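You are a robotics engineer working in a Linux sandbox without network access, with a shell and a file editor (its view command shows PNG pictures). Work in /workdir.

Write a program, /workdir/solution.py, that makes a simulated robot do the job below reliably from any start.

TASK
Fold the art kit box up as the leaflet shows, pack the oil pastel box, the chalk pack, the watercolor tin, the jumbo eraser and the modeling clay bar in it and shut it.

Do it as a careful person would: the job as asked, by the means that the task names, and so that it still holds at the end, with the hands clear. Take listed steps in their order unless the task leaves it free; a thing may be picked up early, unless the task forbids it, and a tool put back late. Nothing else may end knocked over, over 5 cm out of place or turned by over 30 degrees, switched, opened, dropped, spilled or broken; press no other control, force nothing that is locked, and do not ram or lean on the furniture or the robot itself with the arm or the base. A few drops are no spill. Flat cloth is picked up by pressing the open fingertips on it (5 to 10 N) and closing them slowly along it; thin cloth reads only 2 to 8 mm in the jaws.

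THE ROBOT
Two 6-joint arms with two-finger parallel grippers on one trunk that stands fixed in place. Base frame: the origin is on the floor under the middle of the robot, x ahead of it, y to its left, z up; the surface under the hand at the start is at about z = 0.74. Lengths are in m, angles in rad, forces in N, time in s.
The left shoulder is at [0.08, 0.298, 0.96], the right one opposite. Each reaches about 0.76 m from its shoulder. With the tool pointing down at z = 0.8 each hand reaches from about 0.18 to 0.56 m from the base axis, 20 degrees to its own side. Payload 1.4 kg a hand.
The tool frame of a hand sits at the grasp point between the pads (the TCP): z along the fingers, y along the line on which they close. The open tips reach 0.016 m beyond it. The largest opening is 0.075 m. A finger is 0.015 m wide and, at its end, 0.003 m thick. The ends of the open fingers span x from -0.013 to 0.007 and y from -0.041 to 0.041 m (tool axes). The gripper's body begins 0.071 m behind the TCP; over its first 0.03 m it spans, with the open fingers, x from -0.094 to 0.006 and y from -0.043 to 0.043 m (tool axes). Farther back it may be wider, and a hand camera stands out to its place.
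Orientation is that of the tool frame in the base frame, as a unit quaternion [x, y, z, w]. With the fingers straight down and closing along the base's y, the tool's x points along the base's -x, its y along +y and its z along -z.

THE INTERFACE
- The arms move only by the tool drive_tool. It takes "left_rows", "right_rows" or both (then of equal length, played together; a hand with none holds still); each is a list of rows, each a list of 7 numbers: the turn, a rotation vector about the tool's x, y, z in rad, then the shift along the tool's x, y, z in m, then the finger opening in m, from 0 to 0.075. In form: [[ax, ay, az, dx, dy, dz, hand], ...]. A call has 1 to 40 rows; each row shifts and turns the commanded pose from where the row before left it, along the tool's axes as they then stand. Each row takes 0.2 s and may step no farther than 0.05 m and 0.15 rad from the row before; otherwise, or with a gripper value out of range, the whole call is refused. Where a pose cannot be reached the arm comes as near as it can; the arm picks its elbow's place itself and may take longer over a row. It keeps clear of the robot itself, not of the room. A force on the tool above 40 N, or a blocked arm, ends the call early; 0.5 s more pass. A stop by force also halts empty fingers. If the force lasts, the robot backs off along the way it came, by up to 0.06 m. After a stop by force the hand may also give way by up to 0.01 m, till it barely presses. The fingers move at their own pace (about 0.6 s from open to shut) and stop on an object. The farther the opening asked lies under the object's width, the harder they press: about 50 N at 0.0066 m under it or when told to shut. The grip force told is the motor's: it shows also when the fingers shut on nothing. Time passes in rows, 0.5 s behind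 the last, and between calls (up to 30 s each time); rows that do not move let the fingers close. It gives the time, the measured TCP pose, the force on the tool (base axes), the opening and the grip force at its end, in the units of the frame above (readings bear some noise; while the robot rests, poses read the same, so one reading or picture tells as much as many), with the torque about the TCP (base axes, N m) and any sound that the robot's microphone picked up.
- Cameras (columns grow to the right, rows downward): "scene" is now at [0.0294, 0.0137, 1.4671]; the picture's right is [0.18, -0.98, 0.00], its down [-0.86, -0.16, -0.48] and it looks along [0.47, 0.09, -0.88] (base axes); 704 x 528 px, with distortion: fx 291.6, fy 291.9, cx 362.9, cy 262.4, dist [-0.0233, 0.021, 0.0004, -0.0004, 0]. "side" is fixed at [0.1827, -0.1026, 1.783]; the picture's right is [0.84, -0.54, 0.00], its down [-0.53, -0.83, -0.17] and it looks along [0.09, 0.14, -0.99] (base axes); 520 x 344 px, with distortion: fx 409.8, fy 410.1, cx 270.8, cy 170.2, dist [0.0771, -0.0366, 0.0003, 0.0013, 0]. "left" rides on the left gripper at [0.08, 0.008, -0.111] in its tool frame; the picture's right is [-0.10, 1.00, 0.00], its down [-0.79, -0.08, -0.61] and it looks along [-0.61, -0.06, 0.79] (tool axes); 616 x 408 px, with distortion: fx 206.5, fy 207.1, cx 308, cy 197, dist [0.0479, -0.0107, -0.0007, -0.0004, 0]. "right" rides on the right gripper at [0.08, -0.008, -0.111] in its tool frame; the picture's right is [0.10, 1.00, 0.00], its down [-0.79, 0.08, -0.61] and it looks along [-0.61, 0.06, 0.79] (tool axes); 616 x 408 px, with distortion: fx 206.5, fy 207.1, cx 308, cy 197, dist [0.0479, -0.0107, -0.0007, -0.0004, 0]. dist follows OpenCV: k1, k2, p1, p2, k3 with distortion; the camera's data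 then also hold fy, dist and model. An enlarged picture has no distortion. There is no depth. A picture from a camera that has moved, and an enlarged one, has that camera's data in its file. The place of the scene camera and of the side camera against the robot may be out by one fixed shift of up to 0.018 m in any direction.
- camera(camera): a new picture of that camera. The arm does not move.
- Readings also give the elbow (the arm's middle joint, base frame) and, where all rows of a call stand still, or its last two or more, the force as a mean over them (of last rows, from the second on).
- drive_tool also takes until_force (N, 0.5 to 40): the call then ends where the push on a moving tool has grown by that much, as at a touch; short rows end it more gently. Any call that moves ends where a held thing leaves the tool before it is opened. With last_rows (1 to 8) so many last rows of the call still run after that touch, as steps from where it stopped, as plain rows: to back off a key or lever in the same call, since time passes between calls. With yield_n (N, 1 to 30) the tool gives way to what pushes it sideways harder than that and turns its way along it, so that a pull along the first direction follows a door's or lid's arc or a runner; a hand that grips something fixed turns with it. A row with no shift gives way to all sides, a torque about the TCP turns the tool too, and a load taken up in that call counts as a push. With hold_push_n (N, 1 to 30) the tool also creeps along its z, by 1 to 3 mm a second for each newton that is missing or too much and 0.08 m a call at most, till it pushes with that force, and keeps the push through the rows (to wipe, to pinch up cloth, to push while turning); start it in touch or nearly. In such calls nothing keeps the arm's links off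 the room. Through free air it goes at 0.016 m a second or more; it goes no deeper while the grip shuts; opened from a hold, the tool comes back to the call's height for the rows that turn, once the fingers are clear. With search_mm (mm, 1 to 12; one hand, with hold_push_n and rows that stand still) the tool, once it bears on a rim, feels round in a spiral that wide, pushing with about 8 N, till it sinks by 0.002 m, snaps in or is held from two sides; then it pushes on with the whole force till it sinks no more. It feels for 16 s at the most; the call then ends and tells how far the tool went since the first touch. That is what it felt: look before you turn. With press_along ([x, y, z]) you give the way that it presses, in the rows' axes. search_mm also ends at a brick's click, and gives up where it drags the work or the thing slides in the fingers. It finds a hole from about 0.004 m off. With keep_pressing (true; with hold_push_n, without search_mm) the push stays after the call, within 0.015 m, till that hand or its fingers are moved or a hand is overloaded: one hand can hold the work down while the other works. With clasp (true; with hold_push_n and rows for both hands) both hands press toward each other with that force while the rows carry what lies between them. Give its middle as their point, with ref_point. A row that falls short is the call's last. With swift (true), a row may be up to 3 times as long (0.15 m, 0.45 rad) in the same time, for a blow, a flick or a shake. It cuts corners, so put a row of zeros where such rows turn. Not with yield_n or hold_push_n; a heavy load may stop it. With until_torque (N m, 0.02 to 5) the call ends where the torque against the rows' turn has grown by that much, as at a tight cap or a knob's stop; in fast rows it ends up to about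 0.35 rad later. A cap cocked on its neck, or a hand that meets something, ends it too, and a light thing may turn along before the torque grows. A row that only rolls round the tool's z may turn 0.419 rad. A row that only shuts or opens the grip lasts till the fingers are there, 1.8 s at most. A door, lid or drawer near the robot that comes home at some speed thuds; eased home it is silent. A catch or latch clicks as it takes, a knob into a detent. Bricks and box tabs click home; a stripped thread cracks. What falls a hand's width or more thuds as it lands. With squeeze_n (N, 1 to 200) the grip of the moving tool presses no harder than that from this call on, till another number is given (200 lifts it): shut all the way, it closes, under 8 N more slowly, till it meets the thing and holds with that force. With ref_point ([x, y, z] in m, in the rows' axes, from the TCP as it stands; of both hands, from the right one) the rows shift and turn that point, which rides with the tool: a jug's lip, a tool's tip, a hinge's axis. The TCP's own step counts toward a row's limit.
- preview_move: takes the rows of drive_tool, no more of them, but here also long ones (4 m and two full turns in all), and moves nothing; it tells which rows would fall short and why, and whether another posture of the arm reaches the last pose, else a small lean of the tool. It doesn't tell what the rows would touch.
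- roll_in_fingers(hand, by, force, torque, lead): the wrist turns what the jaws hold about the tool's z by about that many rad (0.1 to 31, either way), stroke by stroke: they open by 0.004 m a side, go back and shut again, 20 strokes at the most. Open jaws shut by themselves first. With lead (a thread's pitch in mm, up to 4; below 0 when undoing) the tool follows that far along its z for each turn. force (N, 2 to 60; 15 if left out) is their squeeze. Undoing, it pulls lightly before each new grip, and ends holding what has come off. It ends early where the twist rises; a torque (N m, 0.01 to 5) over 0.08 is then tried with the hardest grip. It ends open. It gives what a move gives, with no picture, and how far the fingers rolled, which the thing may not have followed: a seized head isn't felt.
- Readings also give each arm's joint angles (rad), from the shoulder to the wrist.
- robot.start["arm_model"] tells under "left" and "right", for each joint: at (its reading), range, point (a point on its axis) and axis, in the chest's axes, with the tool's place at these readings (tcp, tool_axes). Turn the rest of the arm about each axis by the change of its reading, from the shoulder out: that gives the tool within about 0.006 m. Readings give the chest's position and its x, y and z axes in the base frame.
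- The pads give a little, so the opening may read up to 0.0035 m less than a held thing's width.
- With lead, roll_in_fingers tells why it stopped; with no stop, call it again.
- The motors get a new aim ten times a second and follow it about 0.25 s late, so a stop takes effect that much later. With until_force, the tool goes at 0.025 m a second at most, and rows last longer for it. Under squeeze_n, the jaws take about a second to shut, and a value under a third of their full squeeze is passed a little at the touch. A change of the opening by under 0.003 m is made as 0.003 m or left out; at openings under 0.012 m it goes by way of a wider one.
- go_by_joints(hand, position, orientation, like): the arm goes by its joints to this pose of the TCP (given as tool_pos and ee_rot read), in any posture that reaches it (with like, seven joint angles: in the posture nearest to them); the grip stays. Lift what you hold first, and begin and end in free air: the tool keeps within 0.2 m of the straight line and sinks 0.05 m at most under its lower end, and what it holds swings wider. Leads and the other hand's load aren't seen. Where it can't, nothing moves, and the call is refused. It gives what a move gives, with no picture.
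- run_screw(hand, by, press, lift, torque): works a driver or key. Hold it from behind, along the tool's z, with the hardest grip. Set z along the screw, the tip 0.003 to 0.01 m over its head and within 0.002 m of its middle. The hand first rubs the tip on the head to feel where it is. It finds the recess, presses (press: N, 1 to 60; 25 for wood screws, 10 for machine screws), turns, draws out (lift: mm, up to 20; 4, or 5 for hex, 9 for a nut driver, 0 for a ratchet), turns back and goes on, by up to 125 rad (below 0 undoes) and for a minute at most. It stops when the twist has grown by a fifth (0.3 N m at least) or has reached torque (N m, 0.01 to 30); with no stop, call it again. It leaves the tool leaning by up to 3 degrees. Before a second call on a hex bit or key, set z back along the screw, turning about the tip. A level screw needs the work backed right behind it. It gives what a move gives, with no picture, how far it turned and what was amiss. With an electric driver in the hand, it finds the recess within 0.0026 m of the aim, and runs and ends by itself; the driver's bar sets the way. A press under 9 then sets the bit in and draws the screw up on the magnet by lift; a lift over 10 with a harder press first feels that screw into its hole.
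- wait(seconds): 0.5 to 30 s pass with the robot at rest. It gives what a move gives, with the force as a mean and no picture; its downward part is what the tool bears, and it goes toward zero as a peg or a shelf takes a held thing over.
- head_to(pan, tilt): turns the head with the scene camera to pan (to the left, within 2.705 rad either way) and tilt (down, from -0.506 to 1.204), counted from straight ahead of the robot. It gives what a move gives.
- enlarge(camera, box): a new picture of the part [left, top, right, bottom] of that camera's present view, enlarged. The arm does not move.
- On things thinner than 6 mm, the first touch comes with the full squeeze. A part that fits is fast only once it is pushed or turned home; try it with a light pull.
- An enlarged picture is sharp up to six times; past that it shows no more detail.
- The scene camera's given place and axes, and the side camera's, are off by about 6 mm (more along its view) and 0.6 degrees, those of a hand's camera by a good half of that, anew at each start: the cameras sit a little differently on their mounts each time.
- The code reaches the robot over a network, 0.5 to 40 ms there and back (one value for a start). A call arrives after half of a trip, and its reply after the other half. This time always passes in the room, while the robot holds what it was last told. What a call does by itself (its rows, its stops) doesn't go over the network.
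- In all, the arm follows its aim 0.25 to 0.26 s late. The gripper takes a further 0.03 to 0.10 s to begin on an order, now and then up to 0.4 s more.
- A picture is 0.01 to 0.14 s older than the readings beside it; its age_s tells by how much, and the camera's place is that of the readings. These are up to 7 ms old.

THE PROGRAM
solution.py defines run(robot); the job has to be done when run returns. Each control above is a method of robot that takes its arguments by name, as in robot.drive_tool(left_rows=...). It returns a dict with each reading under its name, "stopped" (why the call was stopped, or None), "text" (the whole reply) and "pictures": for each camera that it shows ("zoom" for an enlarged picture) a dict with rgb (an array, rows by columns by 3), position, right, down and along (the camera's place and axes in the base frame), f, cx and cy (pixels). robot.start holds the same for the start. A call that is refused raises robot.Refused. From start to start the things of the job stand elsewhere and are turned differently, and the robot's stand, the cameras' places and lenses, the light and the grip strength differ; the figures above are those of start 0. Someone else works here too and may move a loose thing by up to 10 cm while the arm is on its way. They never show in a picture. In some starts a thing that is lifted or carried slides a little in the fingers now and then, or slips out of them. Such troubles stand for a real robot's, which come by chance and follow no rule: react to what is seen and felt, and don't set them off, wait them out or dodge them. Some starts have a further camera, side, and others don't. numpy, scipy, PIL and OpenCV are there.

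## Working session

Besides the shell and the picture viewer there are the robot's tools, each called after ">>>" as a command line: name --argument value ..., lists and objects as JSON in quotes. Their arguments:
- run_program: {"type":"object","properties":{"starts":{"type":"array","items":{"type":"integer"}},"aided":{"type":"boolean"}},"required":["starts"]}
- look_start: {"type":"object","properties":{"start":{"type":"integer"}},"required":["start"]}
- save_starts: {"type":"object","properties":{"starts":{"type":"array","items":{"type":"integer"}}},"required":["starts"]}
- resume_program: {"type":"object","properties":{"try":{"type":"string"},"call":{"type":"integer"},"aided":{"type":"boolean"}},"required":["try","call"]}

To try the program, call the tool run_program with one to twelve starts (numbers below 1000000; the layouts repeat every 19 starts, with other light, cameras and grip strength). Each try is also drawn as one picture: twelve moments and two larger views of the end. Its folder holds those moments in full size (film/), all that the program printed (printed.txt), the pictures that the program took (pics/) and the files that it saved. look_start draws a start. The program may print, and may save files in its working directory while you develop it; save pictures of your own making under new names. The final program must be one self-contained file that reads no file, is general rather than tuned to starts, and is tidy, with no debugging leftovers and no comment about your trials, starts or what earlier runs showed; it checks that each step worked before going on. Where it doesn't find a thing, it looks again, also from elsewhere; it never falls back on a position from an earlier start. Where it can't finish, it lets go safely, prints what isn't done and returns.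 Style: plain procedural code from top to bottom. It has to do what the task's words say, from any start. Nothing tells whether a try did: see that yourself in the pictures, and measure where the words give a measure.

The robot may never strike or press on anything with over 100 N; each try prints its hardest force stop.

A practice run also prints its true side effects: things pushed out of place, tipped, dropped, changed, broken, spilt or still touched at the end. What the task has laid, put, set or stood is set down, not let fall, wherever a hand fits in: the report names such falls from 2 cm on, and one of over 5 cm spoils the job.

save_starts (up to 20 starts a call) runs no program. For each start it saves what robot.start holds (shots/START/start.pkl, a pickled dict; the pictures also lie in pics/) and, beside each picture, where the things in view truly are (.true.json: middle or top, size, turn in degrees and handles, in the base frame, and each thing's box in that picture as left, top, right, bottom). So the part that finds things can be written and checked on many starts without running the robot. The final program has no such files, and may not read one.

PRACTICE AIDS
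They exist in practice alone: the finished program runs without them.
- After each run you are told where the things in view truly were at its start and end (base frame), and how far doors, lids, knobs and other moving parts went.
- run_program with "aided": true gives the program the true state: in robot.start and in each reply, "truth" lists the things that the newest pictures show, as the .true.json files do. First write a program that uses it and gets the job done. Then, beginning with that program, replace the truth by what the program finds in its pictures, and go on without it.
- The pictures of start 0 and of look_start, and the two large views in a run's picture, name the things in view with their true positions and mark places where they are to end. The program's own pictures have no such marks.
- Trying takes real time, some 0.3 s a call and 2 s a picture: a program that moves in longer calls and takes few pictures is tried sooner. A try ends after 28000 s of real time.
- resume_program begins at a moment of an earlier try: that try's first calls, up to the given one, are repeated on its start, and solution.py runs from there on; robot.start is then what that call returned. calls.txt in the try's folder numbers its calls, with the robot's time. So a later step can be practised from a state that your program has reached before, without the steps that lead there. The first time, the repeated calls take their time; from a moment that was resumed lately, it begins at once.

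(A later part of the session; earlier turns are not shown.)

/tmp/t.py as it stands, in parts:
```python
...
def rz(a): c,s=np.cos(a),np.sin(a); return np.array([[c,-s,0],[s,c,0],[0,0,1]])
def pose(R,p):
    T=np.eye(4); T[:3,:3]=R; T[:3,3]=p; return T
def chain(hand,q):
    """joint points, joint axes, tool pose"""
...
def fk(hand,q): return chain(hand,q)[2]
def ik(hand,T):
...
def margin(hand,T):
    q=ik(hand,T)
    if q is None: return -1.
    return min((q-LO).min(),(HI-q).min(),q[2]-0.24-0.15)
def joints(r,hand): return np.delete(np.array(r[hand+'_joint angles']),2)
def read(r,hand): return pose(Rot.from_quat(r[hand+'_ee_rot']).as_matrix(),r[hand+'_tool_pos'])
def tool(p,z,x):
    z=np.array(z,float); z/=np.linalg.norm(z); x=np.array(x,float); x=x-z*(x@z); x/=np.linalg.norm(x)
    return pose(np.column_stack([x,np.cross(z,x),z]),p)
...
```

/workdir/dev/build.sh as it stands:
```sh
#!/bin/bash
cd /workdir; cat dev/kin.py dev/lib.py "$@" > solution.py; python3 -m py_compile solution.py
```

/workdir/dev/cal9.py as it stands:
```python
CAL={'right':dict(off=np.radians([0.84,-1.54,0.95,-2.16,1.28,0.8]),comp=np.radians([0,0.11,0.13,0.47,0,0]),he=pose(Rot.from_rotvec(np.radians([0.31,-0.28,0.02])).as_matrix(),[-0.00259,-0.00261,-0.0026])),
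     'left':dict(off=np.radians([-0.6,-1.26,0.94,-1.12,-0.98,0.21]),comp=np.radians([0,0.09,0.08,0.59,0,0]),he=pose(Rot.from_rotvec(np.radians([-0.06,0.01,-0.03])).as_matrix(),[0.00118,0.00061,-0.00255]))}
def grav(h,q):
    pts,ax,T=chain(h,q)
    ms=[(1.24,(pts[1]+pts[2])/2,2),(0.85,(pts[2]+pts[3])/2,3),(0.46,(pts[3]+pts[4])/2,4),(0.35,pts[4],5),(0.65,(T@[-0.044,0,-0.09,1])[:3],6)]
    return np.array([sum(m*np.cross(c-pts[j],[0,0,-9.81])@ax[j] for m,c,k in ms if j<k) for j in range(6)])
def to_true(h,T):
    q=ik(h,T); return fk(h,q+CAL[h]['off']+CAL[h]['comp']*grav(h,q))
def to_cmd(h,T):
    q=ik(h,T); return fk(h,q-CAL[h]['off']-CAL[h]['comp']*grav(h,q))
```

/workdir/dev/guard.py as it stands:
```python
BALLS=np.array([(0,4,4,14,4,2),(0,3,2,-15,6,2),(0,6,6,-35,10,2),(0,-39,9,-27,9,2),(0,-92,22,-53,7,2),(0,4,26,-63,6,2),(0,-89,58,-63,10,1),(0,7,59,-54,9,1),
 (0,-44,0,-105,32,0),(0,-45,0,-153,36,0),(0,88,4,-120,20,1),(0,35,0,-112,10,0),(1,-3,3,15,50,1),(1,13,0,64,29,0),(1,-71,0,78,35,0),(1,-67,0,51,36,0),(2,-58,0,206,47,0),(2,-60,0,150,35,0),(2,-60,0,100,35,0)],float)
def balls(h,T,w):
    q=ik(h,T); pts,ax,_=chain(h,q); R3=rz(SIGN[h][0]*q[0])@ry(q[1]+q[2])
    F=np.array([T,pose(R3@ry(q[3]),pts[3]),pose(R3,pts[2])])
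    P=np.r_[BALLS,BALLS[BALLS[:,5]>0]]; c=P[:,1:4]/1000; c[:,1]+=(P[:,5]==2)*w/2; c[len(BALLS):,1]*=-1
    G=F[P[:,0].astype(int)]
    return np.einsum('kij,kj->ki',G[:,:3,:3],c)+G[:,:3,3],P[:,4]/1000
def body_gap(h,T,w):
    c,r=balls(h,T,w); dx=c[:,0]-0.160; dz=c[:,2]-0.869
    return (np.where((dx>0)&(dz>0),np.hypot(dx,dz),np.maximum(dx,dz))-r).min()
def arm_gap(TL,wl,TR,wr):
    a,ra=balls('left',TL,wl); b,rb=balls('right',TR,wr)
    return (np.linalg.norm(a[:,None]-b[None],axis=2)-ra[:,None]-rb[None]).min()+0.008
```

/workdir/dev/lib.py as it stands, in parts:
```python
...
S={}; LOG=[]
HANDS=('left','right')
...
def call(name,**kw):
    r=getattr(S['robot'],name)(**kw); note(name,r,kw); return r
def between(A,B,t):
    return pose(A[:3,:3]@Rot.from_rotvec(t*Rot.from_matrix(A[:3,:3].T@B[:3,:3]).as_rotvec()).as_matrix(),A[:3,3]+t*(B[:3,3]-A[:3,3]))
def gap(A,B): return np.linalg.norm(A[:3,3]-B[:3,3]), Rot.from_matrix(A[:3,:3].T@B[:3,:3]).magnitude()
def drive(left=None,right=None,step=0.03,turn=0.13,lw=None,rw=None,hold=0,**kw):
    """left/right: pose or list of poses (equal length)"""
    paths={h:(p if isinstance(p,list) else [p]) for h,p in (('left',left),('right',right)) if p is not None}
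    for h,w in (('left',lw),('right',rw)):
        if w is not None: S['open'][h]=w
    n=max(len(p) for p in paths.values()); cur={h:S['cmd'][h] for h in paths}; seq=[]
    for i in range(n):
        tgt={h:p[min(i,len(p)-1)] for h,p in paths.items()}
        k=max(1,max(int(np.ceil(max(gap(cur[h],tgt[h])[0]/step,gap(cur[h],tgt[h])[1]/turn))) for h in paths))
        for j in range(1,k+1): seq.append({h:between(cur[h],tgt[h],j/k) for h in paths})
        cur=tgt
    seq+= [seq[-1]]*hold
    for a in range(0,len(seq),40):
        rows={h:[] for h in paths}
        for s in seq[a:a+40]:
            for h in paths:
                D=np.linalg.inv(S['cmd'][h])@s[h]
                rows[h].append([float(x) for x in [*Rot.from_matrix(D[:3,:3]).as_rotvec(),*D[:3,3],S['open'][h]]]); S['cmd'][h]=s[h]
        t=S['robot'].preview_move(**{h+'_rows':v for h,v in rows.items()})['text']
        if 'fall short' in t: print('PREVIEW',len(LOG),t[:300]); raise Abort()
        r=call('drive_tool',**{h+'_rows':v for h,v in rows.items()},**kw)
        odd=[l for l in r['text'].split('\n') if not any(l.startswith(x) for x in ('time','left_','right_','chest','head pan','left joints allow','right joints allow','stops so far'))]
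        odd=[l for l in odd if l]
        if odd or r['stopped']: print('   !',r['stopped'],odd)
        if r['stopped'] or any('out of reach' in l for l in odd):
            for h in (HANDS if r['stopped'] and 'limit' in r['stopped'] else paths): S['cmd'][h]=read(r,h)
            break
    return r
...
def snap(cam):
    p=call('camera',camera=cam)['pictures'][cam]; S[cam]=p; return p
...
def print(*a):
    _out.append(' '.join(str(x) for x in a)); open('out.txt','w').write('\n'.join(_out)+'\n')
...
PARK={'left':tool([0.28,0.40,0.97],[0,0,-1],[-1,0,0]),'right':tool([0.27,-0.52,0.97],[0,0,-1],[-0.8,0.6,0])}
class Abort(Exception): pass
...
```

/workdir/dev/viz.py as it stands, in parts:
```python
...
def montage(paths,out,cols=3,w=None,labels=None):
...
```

View /tmp/m.png

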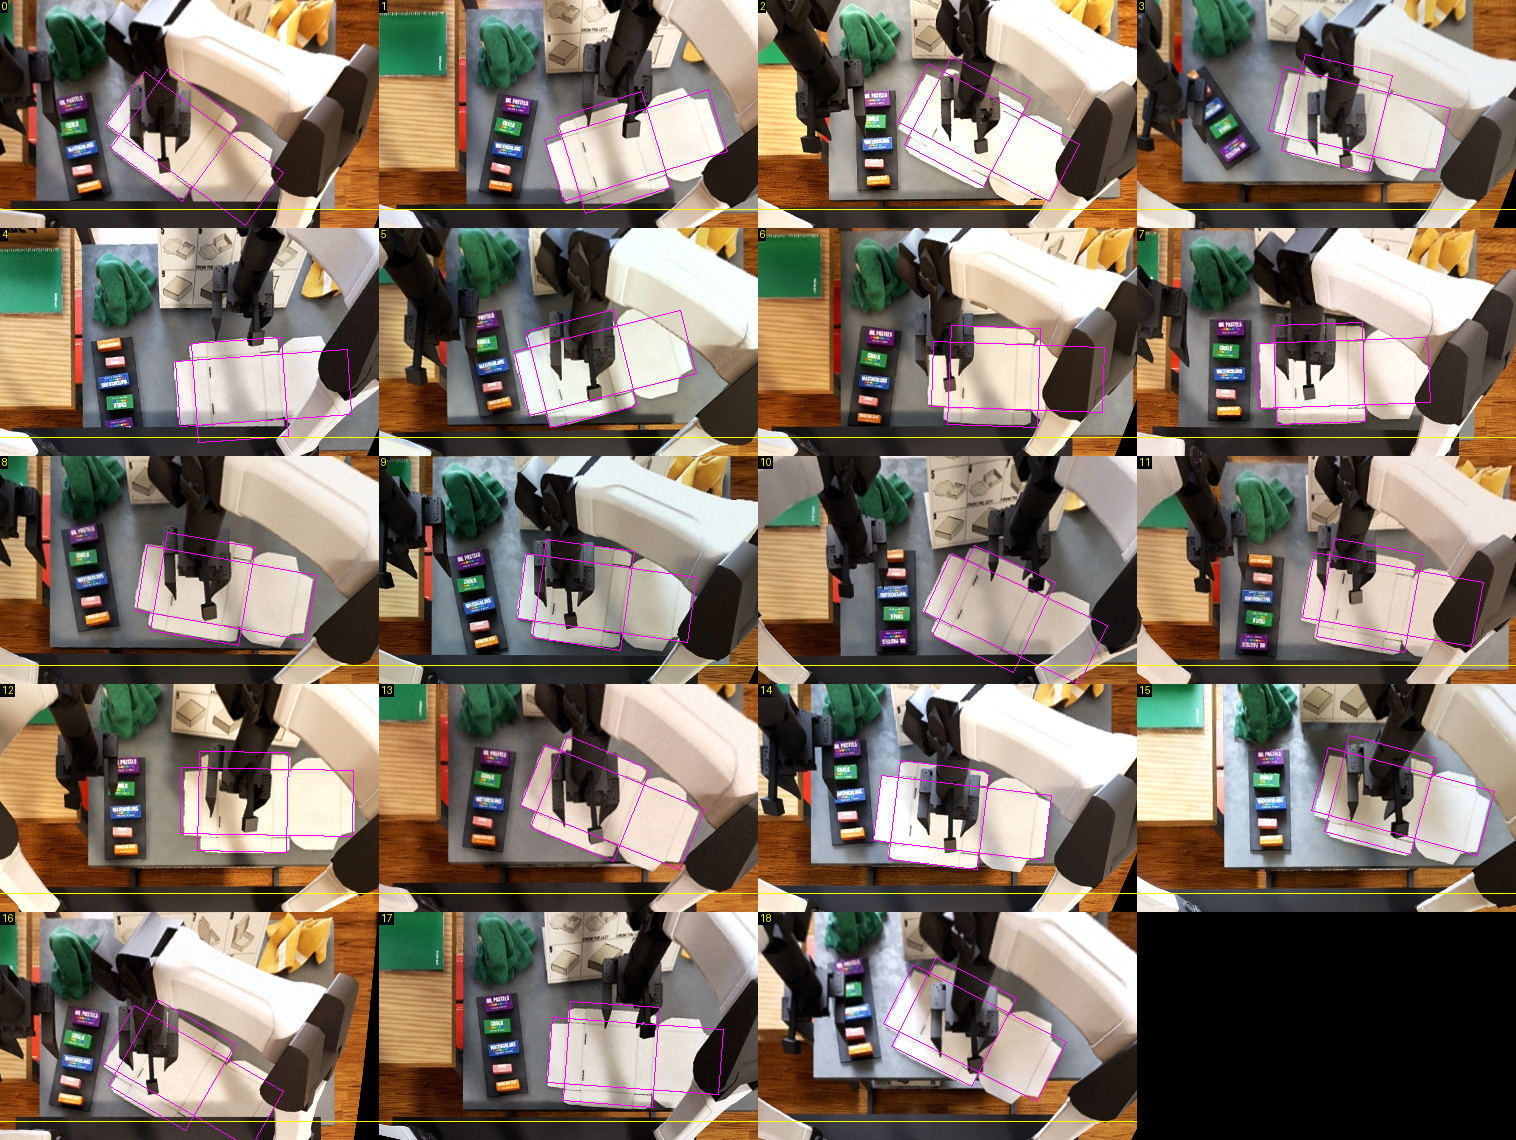

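```bash
cd /workdir
cat > dev/hl.py <<'E'
B=pose(rz(np.radians(-7.7)),[0.394,-0.123,0.740]); B0=B.copy()
TIP=np.array([0.001,0,0.016])
U,V,Z=np.eye(3)
LAG=np.radians([0.32,0.8,0.55,0.45,0.45,0.42]); KP=np.array([80,80,80,15,12,12.]); FLEX=np.radians([0.1,0.1,0.13,0.5,0.5,0.5])
def tip(p,z=-Z,x=-U,y=0.0,w=0.0,f=(0,0,0)):
    """waypoint: fingertip point (y mm off the middle) at p (box frame, mm), opening w mm, pushing with f"""
    T=tool(np.array(p,float)/1000,z,x); at=TIP+[0,y/1000,0]; T[:3,3]-=T[:3,:3]@at
    return dict(T=B@T,w=w/1000,f=B[:3,:3]@np.array(f,float),at=at)
def mix(a,b,t): return dict(T=between(a['T'],b['T'],t),**{k:a[k]+(b[k]-a[k])*t for k in ('w','f','at')})
def sync(h):
    S.setdefault('des',{})[h]=dict(T=to_true(h,S['cmd'][h]),w=S['open'][h],f=np.zeros(3),at=TIP); S.setdefault('slip',{})[h]=np.zeros(6)
def aim(h,p,q0):
    q=ik(h,p['T']); S['slip'][h]=np.clip(S['slip'][h]+(q-q0)/0.002,-1,1)
    pts,ax,M=chain(h,q); tq=np.cross(ax,(M@[*p['at'],1])[:3]-pts)@p['f']
    return fk(h,q-CAL[h]['off']-CAL[h]['comp']*grav(h,q)+LAG*S['slip'][h]+tq*(1/KP+FLEX)),q
def go(left=None,right=None,step=0.03,turn=0.125,hold=0,**kw):
    paths={h:(p if isinstance(p,list) else [p]) for h,p in (('left',left),('right',right)) if p is not None}
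    for h in paths:
        if h not in S.get('des',{}): sync(h)
    n=max(len(p) for p in paths.values()); seq={h:[] for h in paths}; cur={h:S['des'][h] for h in paths}
    for i in range(n):
        tgt={h:p[min(i,len(p)-1)] for h,p in paths.items()}
        k=max(1,max(int(np.ceil(max(gap(cur[h]['T'],tgt[h]['T'])[0]/step,gap(cur[h]['T'],tgt[h]['T'])[1]/turn,np.linalg.norm(cur[h]['f']-tgt[h]['f'])/4))) for h in paths))
        for h in paths: seq[h]+=[mix(cur[h],tgt[h],j/k) for j in range(1,k+1)]
        cur=tgt
    a={}
    for h in paths:
        q=ik(h,S['des'][h]['T']); a[h]=[]
        for p in seq[h]:
            if margin(h,p['T'])<0.02: print('   margin',len(LOG),h,ik(h,p['T']),(np.linalg.inv(B)@p['T'])[:3,3]); raise Abort()
            C,q=aim(h,p,q); a[h].append((C,p['w']))
        S['des'][h]=seq[h][-1]
    r=drive(**a,step=0.0495,turn=0.149,hold=hold,**kw)
    if r['stopped'] or 'out of reach' in r['text']:
        for h in HANDS: sync(h)
    return r
def load(h):
    dq=ik(h,S['cmd'][h])-joints(S['r'],h)-LAG*S['slip'][h]; return dq*KP
def true_now(h):
    q=ik(h,read(S['r'],h)); return fk(h,q+CAL[h]['off']+CAL[h]['comp']*grav(h,q)-FLEX*load(h))
def where(h): return (np.linalg.inv(B)@true_now(h)@[*S['des'][h]['at'],1])[:3]*1000
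def now(n): return S['truth'][n]['now']
def boxpose():
    t=S['truth']['art kit box']; return pose(rz(np.radians(t['yaw']-180)),[*t['centre'][:2],0.740])
def relocate():
    """box frame from the truth of the parts (more exact than the rounded yaw)"""
    ends={'right side':(-111.2,0),'left side':(111.2,0),'front wall':(0,91.6),'back wall':(0,-91.6)}
    T={t['name'].replace('art kit box ',''):t for t in LOG[-1]['r'].get('truth') or []}
    a=[np.arctan2(-T[n]['axis'][0],T[n]['axis'][1]) if n=='right side' else np.arctan2(T[n]['axis'][1],T[n]['axis'][0]) for n in ('right side','front wall') if n in T]
    P=boxpose(); a0=np.arctan2(P[1,0],P[0,0]); B[:]=pose(rz(np.mean([a0]+a)),P[:3,3])
def st(tag,hands=HANDS):
    r=S['r']; s=f"{len(LOG)-1} {tag}"
    for h in hands:
        d=S['des'][h]; c=(np.linalg.inv(B)@d['T']@[*d['at'],1])[:3]*1000
        s+=f" | {h[0]} {np.round(where(h),1)} e{np.round(where(h)-c)} F{np.round(B[:3,:3].T@r[h+'_force'])} w{r[h+'_gripper_width']*1000:.0f}"
    T={t['name'].replace('art kit box ',''):t for t in LOG[-1]['r'].get('truth') or []}; b=T.get('art kit box')
    if b: s+=f" box {np.round((np.linalg.inv(B)@[*b['centre'],1])[:3]*1000)} {b['yaw']:.0f} {b['tilt']}"
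    print(s.replace('.]',']').replace('. ',' '),' '.join(f"{''.join(w[0] for w in n.split())}={t['now']:.1f}" for n,t in T.items() if abs(t.get('now',0))>0.25))
def W(p): return (B@[*(np.array(p)/1000),1])[:3]
def dirv(a,d,up=Z): a=np.radians(a); return np.cos(a)*np.array(d,float)+np.sin(a)*np.array(up,float)
def park(h,w=0): return dict(T=PARK[h],w=w/1000,f=np.zeros(3),at=TIP)
def torque(th,length): return 1.7*length/1000*np.radians(th-0.65*max(th-18,0))
E
python3 - <<'E'
s=open('dev/lib.py').read()
a=s.index("def drive("); b=s.index("    for a in range(0,len(seq),40):")
s=s[:a]+'''def drive(left=None,right=None,step=0.03,turn=0.13,hold=0,**kw):
    """left/right: lists of (pose, opening)"""
    paths={h:p for h,p in (('left',left),('right',right)) if p is not None}
    n=max(len(p) for p in paths.values()); cur={h:(S['cmd'][h],S['open'][h]) for h in paths}; seq=[]
    for i in range(n):
        tgt={h:p[min(i,len(p)-1)] for h,p in paths.items()}
        k=max(1,max(int(np.ceil(max(gap(cur[h][0],tgt[h][0])[0]/step,gap(cur[h][0],tgt[h][0])[1]/turn))) for h in paths))
        for j in range(1,k+1): seq.append({h:(between(cur[h][0],tgt[h][0],j/k),tgt[h][1]) for h in paths})
        cur=tgt
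    seq+= [seq[-1]]*hold
'''+s[b:]
s=s.replace("D=np.linalg.inv(S['cmd'][h])@s[h]\n","D=np.linalg.inv(S['cmd'][h])@s[h][0]; S['open'][h]=float(np.clip(s[h][1],0,0.075))\n").replace("S['cmd'][h]=s[h]\n","S['cmd'][h]=s[h][0]\n")
open('dev/lib.py','w').write(s)
E
cat > dev/e7.py <<'E'
WO=36
def pad(h,p,n,f=(0,0,0),lean=11,side=20):
    """pad of the outer finger (outward normal n) at p"""
    own=V if h=='left' else -V
    z=dirv(lean,dirv(side,-Z,-own),-n); x=np.cross(z,dirv(lean,n,dirv(side,-Z,-own))); x*=np.sign(x@own)
    y=np.sign(np.cross(z,x)@n)*WO/2
    return tip(p,z=z,x=x,y=y,w=WO,f=f)
def main():
    call('head_to',pan=-0.2,tilt=1.15)
    go(park('left',WO),park('right',WO)); snap('side'); snap('scene')
    N={'left':-U,'right':U}; v=-10; L=52.6
    def both(fn): return {h:fn(h,N[h]) for h in HANDS}
    at=lambda n,d,z: n*(111.2+d)+v*V+z*Z
    go(**both(lambda h,n:[pad(h,at(n,L+7,150)+(V*100 if h=='left' else 0),n),pad(h,at(n,L+7,100),n),pad(h,at(n,L+7,20),n)]))
    go(**both(lambda h,n:pad(h,at(n,L+7,4),n))); st('over')
    go(**both(lambda h,n:pad(h,at(n,L+6,0),n,f=-1.5*Z)),step=0.002); st('down')
    go(**both(lambda h,n:pad(h,at(n,L,0),n,f=-1.5*Z-7*n))); st('push'); snap('left'); snap('right')
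    def edge(h,n,th):
        a=np.radians(th); F=max(torque(th,176)/(L/1000*np.sin(a))+1.5,5)
        return pad(h,at(n,L*np.cos(a)+1.5*np.sin(a),L*np.sin(a)-max(0,th-55)*0.3),n,f=-F*n)
    def face(h,n,th,r=43):
        a=np.radians(th); d=np.array([r*np.cos(a)+2*np.sin(a),1.5+r*np.sin(a)-2*np.cos(a)]); F=torque(th,176)/(r/1000)
        return pad(h,at(n,*d),n,f=F*(-np.sin(a)*n+np.cos(a)*Z))
    go(**both(lambda h,n:[edge(h,n,t) for t in (20,35)])); st('35'); snap('left'); snap('right')
    go(**both(lambda h,n:[edge(h,n,t) for t in (50,60)])); st('60')
    go(**both(lambda h,n:[edge(h,n,t) for t in (70,80,90)])); st('90'); snap('left'); snap('right')
    go(**both(lambda h,n:[face(h,n,t) for t in (100,110,120)])); st('120')
    go(**both(lambda h,n:[face(h,n,t) for t in (130,140,150)])); st('150'); snap('left'); snap('right')
    go(**both(lambda h,n:[dict(face(h,n,t),f=face(h,n,t)['f']*(t-85)/65) for t in (135,120,105,90)]+[pad(h,at(n,15,45),n)])); st('back')
    go(**both(lambda h,n:pad(h,at(n,15,110),n))); st('up'); snap('left'); snap('right')
    go(park('left',WO),park('right',WO)); snap('side'); snap('scene'); st('end')
E
dev/build.sh dev/guard.py dev/cal9.py dev/hl.py dev/e7.py; python3 dev/mock.py 9; cat /tmp/mock/out.txt | cut -c1-150 | tail -5
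```

```text
   margin 5 right [ 0.1668  1.1292  0.3401  1.7091  1.205  -1.0704] [ 0.1311 -0.0594  0.1752]
mock ok 4 calls 4 s
   margin 5 right [ 0.1668  1.1292  0.3401  1.7091  1.205  -1.0704] [ 0.1311 -0.0594  0.1752]
```

```bash
cd /workdir; cat dev/kin.py dev/lib.py dev/guard.py dev/cal9.py dev/hl.py dev/e7.py > /tmp/t.py; cat >> /tmp/t.py <<'E'
import builtins; print=builtins.print
for by in (-0.06,-0.12,-0.2):
 for ang in (-20,-8,5):
  s=''
  for side in (0,15,25,35):
    ok=[]
    for bx in np.arange(0.30,0.50,0.005):
        B[:]=pose(rz(np.radians(ang)),[bx,by,0.74])
        far=min(margin('right',pad('right',[u,-10,z],U,side=side)['T']) for u,z in ((171,0),(171,25),(150,45)))
        near=min((margin('left',T)>0.05)*1.0*(body_gap('left',T,0.036) if margin('left',T)>0 else -1) for T in [pad('left',[-171,-10,0],-U,side=side)['T']])
        ok.append((bx,far>0.08,near>0.008))
    f=[b for b,a,c in ok if a]; n=[b for b,a,c in ok if c]
    s+=f" | side {side}: near>={min(n) if n else 0:.3f} far<={max(f) if f else 0:.3f}"
  print(by,ang,s)
E
python3 /tmp/t.py
```

```text
-0.06 -20  | side 0: near>=0.425 far<=0.345 | side 15: near>=0.420 far<=0.390 | side 25: near>=0.415 far<=0.415 | side 35: near>=0.405 far<=0.440
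-0.06 -8  | side 0: near>=0.420 far<=0.320 | side 15: near>=0.415 far<=0.360 | side 25: near>=0.410 far<=0.380 | side 35: near>=0.410 far<=0.400
-0.06 5  | side 0: near>=0.405 far<=0.000 | side 15: near>=0.405 far<=0.330 | side 25: near>=0.405 far<=0.345 | side 35: near>=0.405 far<=0.360
-0.12 -20  | side 0: near>=0.425 far<=0.365 | side 15: near>=0.420 far<=0.400 | side 25: near>=0.415 far<=0.425 | side 35: near>=0.405 far<=0.440
-0.12 -8  | side 0: near>=0.420 far<=0.345 | side 15: near>=0.415 far<=0.375 | side 25: near>=0.410 far<=0.390 | side 35: near>=0.410 far<=0.405
-0.12 5  | side 0: near>=0.405 far<=0.330 | side 15: near>=0.405 far<=0.355 | side 25: near>=0.405 far<=0.365 | side 35: near>=0.405 far<=0.370
-0.2 -20  | side 0: near>=0.425 far<=0.380 | side 15: near>=0.420 far<=0.405 | side 25: near>=0.415 far<=0.420 | side 35: near>=0.405 far<=0.435
-0.2 -8  | side 0: near>=0.000 far<=0.365 | side 15: near>=0.415 far<=0.390 | side 25: near>=0.410 far<=0.395 | side 35: near>=0.410 far<=0.400
-0.2 5  | side 0: near>=0.000 far<=0.360 | side 15: near>=0.405 far<=0.370 | side 25: near>=0.405 far<=0.370 | side 35: near>=0.405 far<=0.365
```

```bash
cd /workdir; python3 - <<'E'
s=open('dev/e7.py').read()
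s=s.replace("WO=36","WO=75").replace("lean=11,side=20):","lean=6,side=25,w=WO):").replace("*WO/2","*w/2").replace("w=WO,f=f","w=w,f=f")
s=s.replace("-max(0,th-55)*0.3),n,f=-F*n)","-max(0,th-55)*0.3),n,f=-F*n,w=np.interp(th,[40,90],[75,35]))").replace("np.cos(a)*Z))\n    go","np.cos(a)*Z),w=35)\n    go")
s=s.replace("[pad(h,at(n,L+7,150)+(V*100 if h=='left' else 0),n),pad(h,at(n,L+7,100),n),pad(h,at(n,L+7,20),n)]","[pad(h,at(n,20,120)+(V*100 if h=='left' else -V*50),n),pad(h,at(n,30,80),n),pad(h,at(n,L+7,20),n)]")
s=s.replace("pad(h,at(n,15,45),n)","pad(h,at(n,15,45),n,w=45)").replace("pad(h,at(n,15,110),n)","pad(h,at(n,15,100),n,w=45)")
open('dev/e7.py','w').write(s)
E
cat dev/kin.py dev/lib.py dev/guard.py dev/cal9.py dev/hl.py dev/e7.py > /tmp/t.py; cat >> /tmp/t.py <<'E'
import builtins; print=builtins.print
for by in (-0.06,-0.12,-0.2):
 for ang in (-20,-8,5):
  s=''
  for side in (0,15,25,35):
    ok=[]
    for bx in np.arange(0.30,0.50,0.005):
        B[:]=pose(rz(np.radians(ang)),[bx,by,0.74])
        far=min(margin('right',pad('right',[u,-10,z],U,side=side)['T']) for u,z in ((171,0),(171,25),(150,45)))
        near=min((margin('left',T)>0.05)*1.0*(body_gap('left',T,0.075) if margin('left',T)>0 else -1) for T in [pad('left',[-171,-10,0],-U,side=side)['T']])
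        ok.append((bx,far>0.08,near>0.008))
    f=[b for b,a,c in ok if a]; n=[b for b,a,c in ok if c]
    s+=f" | side {side}: near>={min(n) if n else 0:.3f} far<={max(f) if f else 0:.3f}"
  print(by,ang,s)
E
python3 /tmp/t.py; dev/build.sh dev/guard.py dev/cal9.py dev/hl.py dev/e7.py; python3 dev/mock.py 9
```

```text
-0.06 -20  | side 0: near>=0.400 far<=0.375 | side 15: near>=0.395 far<=0.425 | side 25: near>=0.390 far<=0.450 | side 35: near>=0.380 far<=0.480
-0.06 -8  | side 0: near>=0.390 far<=0.360 | side 15: near>=0.390 far<=0.400 | side 25: near>=0.385 far<=0.420 | side 35: near>=0.385 far<=0.440
-0.06 5  | side 0: near>=0.380 far<=0.345 | side 15: near>=0.380 far<=0.375 | side 25: near>=0.385 far<=0.390 | side 35: near>=0.385 far<=0.400
-0.12 -20  | side 0: near>=0.400 far<=0.400 | side 15: near>=0.395 far<=0.440 | side 25: near>=0.390 far<=0.460 | side 35: near>=0.380 far<=0.480
-0.12 -8  | side 0: near>=0.390 far<=0.385 | side 15: near>=0.390 far<=0.415 | side 25: near>=0.385 far<=0.435 | side 35: near>=0.385 far<=0.445
-0.12 5  | side 0: near>=0.380 far<=0.375 | side 15: near>=0.380 far<=0.400 | side 25: near>=0.385 far<=0.405 | side 35: near>=0.385 far<=0.415
-0.2 -20  | side 0: near>=0.400 far<=0.420 | side 15: near>=0.395 far<=0.445 | side 25: near>=0.390 far<=0.465 | side 35: near>=0.380 far<=0.475
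-0.2 -8  | side 0: near>=0.000 far<=0.410 | side 15: near>=0.390 far<=0.430 | side 25: near>=0.385 far<=0.440 | side 35: near>=0.385 far<=0.445
-0.2 5  | side 0: near>=0.000 far<=0.410 | side 15: near>=0.380 far<=0.415 | side 25: near>=0.385 far<=0.420 | side 35: near>=0.385 far<=0.415
mock ok 28 calls 24 s
```

>>> run_program --starts '[9]' --aided true

```text
start 9: the program ran to its end; ended at 26 s after 41 calls; force stops 0; side effects: none; picture: runs/019_start9/film.png
truly, at the start (base frame, m): art kit box middle [0.394, -0.123, 0.741], turned 172.0 degrees; oil pastel box middle [0.494, 0.243, 0.754], turned -76.0 degrees; art kit box inside top [0.394, -0.125, 0.743], turned 172.0 degrees; chalk pack middle [0.416, 0.239, 0.755], turned -80.0 degrees; watercolor tin middle [0.347, 0.213, 0.753], turned -76.0 degrees; jumbo eraser middle [0.281, 0.212, 0.754], turned -80.0 degrees; modeling clay bar middle [0.227, 0.188, 0.755], turned -76.0 degrees; art kit box right side middle [0.257, -0.105, 0.741], turned to 0.0 degrees (shut 90.0, open 0.0); art kit box right front ear middle [0.273, 0.012, 0.741], turned to -0.0 degrees (shut 90.0, open 0.0); art kit box front wall middle [0.41, -0.006, 0.741], turned to -0.0 degrees (shut 90.0, open 0.0); art kit box wall top middle [0.414, 0.024, 0.741], turned to -0.0 degrees (shut 90.0, open 0.0); supplies mat middle [0.366, 0.223, 0.742], turned -78.0 degrees; art kit box right back ear middle [0.242, -0.221, 0.741], turned to 0.0 degrees (shut 90.0, open 0.0); art kit box inner wall middle [0.418, 0.053, 0.741], turned to -0.0 degrees (shut 90.0, open 0.0); art kit box back wall middle [0.378, -0.24, 0.741], turned to -0.0 degrees (shut 90.0, open 0.0); art kit box left front ear middle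 [0.546, -0.025, 0.741], turned to -0.0 degrees (shut 90.0, open 0.0)
truly, at the end (base frame, m): art kit box middle [0.398, -0.123, 0.741], turned 171.0 degrees; oil pastel box middle [0.494, 0.243, 0.754], turned -76.0 degrees; art kit box inside top [0.398, -0.125, 0.743], turned 171.0 degrees; chalk pack middle [0.416, 0.239, 0.755], turned -80.0 degrees; watercolor tin middle [0.347, 0.213, 0.753], turned -76.0 degrees; jumbo eraser middle [0.281, 0.212, 0.754], turned -80.0 degrees; modeling clay bar middle [0.227, 0.188, 0.755], turned -76.0 degrees; art kit box lid flap middle [0.345, -0.459, 0.742], turned to 0.0 degrees (shut 90.0, open 0.0); art kit box right lid wing middle [0.235, -0.335, 0.742], turned to 0.0 degrees (shut 90.0, open 0.0); art kit box lid middle [0.362, -0.352, 0.742], turned to -0.2 degrees (shut 90.0, open 0.0); supplies mat middle [0.366, 0.223, 0.742], turned -78.0 degrees; art kit box left lid wing middle [0.488, -0.375, 0.742], turned to 0.1 degrees (shut 90.0, open 0.0); art kit box back wall middle [0.38, -0.24, 0.742], turned to 0.1 degrees (shut 90.0, open 0.0); art kit box right back ear middle [0.244, -0.218, 0.742], turned to 0.0 degrees (shut 90.0, open 0.0); art kit box left back ear middle [0.516, -0.261, 0.742], turned to 0.0 degrees (shut 90.0, open 0.0); art kit box inner wall middle [0.426, 0.052, 0.742], turned to -0.0 degrees (shut 90.0, open 0.0)
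truly, parts that move: art kit box right side turns from 90 (shut) to 0 (open) degrees: 0 at the start, 0 to 0.1 on the way, 0.1 at the end; art kit box right front ear turns from 90 (shut) to 0 (open) degrees: -0 at the start, -0 to -0 on the way, 0 at the end; art kit box front wall turns from 90 (shut) to 0 (open) degrees: -0 at the start, -0 to -0 on the way, 0 at the end; art kit box wall top turns from 90 (shut) to 0 (open) degrees: -0 at the start, -0 to -0 on the way, -0 at the end; art kit box right back ear turns from 90 (shut) to 0 (open) degrees: 0 at the start, 0 to 0 on the way, 0 at the end; art kit box inner wall turns from 90 (shut) to 0 (open) degrees: -0 at the start, -0 to -0 on the way, -0 at the end; art kit box back wall turns from 90 (shut) to 0 (open) degrees: -0 at the start, -0 to 0.1 on the way, 0.1 at the end; art kit box left front ear turns from 90 (shut) to 0 (open) degrees: -0 at the start, -0 to -0 on the way, 0 at the end
```

```bash
cd /workdir; d=$(ls -dt runs/* | head -1); cut -c1-220 $d/out.txt; ls $d/pics | grep png | tr '\n' ' '
```

```text
6 over | l [-171.8   -9.5    5.6] e[-1  1  2] F[1 1 7] w75 | r [170  -10.6   1.7] e[-1 -1 -2] F[-7 -2  2] w75 box [-0  0  1] 172 0 
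7 down | l [-169.8   -8.9    6.4] e[-0  1  6] F[-1  1  8] w75 | r [168.7 -11.6  -1.9] e[-1 -2 -2] F[1 0 4] w75 box [-0  0  1] 172 0 
8 push | l [-161.2   -7.4    4.4] e[3 3 4] F[-7  1  3] w75 | r [170.8  -7.4   1.5] e[7 3 2] F[13  1  2] w75 box [ 5 -0  2] 172 0 
11 35 | l [-117.4  -12.6   40.3] e[38 -3 10] F[ 4 -3 -4] w75 | r [106.9 -15.2   4.5] e[-48  -5 -26] F[ 5  2 -3] w75 box [4 1 2] 171 0 
14 60 | l [-104.6  -11.8   50 ] e[34 -2  6] F[-2  2 -1] w59 | r [ 99.2 -13.6  29.2] e[-40  -4 -15] F[ 4  1 -0] w59 box [4 1 2] 171 0 
15 90 | l [-73   -8.7  53.6] e[40  1 12] F[-2 -0  0] w35 | r [ 69.2 -15.5  28.2] e[-43  -6 -14] F[-2 -1 -1] w35 box [4 1 2] 171 0 
18 120 | l [-57    1.1  38.3] e[34 11 -1] F[-6  5  0] w35 | r [ 41  -20.2  17 ] e[-50 -10 -23] F[ 6  1 -1] w35 box [4 1 2] 171 0 
19 150 | l [-57.5   6.9   6.8] e[ 17  17 -18] F[-3  3  2] w35 | r [ 31.7 -23.1   4.3] e[-43 -13 -20] F[7 2 3] w35 box [4 1 1] 171 0 
22 back | l [-124.3   -8.3   42.9] e[ 2  2 -2] F[ 3 -2 -1] w44 | r [123.4  -9.3  43.9] e[-3  1 -1] F[-7 -0  1] w45 box [4 1 1] 171 0 
23 up | l [-123.9   -7.7   98.1] e[ 2  2 -2] F[-0  1 -3] w44 | r [123.5  -9.9  94.3] e[-3  0 -6] F[-6 -0 -3] w45 box [4 1 1] 171 0 
28 end | l [-185.2  504   213.5] e[-1  1 -1] F[-2 -1 -1] w74 | r [ -71.1 -407.9  211.3] e[-1  2 -3] F[-4  4 -3] w75 box [4 1 1] 171 0 
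000_left.png 000_right.png 000_scene.png 000_side.png 004_side.png 005_scene.png 015_left.png 016_right.png 019_left.png 020_right.png 026_left.png 027_right.png 032_left.png 033_right.png 039_left.png 040_right.png 044_side.png 045_scene.png 
```

```bash
cd /workdir; python3 - <<'E'
import sys; sys.path.insert(0,'dev')
from viz import *
fs=['runs/019_start9/pics/'+n+'.png' for n in ('015_left','016_right','019_left','020_right')]
montage(fs,'/tmp/m.png',cols=2)
E
```

```text
(no output)
```

View /tmp/m.png

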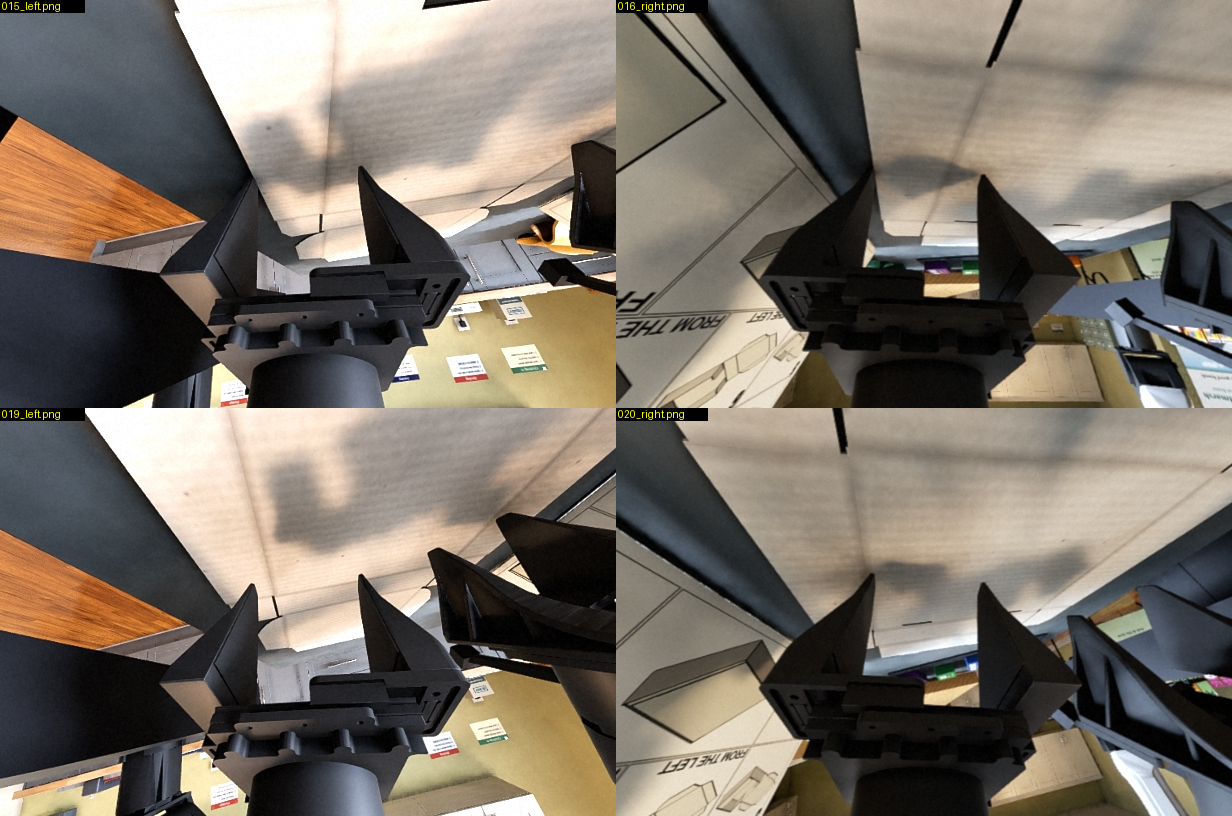

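```bash
cd /workdir; cat > dev/e5.py <<'E'
def main():
    call('head_to',pan=-0.2,tilt=1.15)
    L=lambda z,f=(0,0,0): tip([140,110,z],z=dirv(58,[0.7,-0.7,0],-Z),x=V,f=f)
    go(L(150),tip([100,-200,120],z=[0.1,0.1,-1],w=75)); snap('side'); snap('right')
    go(L(20),tip([138,-120,40],z=[0.1,0.1,-1],w=75)); snap('right')
    go(L(5),step=0.015); go(L(3,[1,-1,-14]),step=0.002); st('down')
    for lean,side,yaw,push,dz in [(8,5,0,5,3),(8,15,0,5,3),(8,25,0,5,3),(8,35,0,5,3),(4,5,0,5,3),(15,5,0,5,3),(25,5,0,5,3),(8,5,20,5,3),(8,5,-20,5,3),(8,25,20,5,3),(8,25,-20,5,3),(8,5,0,2.5,3),(8,5,0,8,3),(8,5,0,5,0),(8,5,0,5,-1.5)]:
        n=rz(np.radians(yaw))@-V; d0=dirv(side,-Z,rz(np.radians(yaw))@U); zz=dirv(lean,d0,-n); xx=np.cross(-dirv(lean,n,d0),zz)
        R=lambda p,f=(0,0,0): tip(p,z=zz,x=xx,y=-37.5,w=75,f=f)
        dv=(np.linalg.inv(B)@boxpose())[1,3]*1000; e=-148.2+dv; u=136
        go(right=R([u,e-9,25])); go(right=[R([u,e-9,10]),R([u,e-9,7])]); go(right=R([u,e-9,-3]),step=0.005); zt=where('right')[2]; F=S['r']['right_force'][2]
        go(right=[R([u,e-8,zt]),R([u,e-1,zt-0.5],push*V),R([u,e-1,zt-dz],push*V)]); b=where('right'); snap('right')
        go(right=[R([u,e-1,zt],push*V),R([u,e,zt+11],push*V)]); n1=now('left back ear'); c=where('right')
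        go(right=R([u,e-10,zt+11])); n2=now('left back ear')
        print((lean,side,yaw,push,dz),round(dv,1),'zt',round(zt,1),F,b.round(1),c.round(1),'ear',n1,n2)
E
dev/build.sh dev/cal9.py dev/hl.py dev/e5.py; python3 dev/mock.py 9
```

```text
mock ok 113 calls 100 s
```

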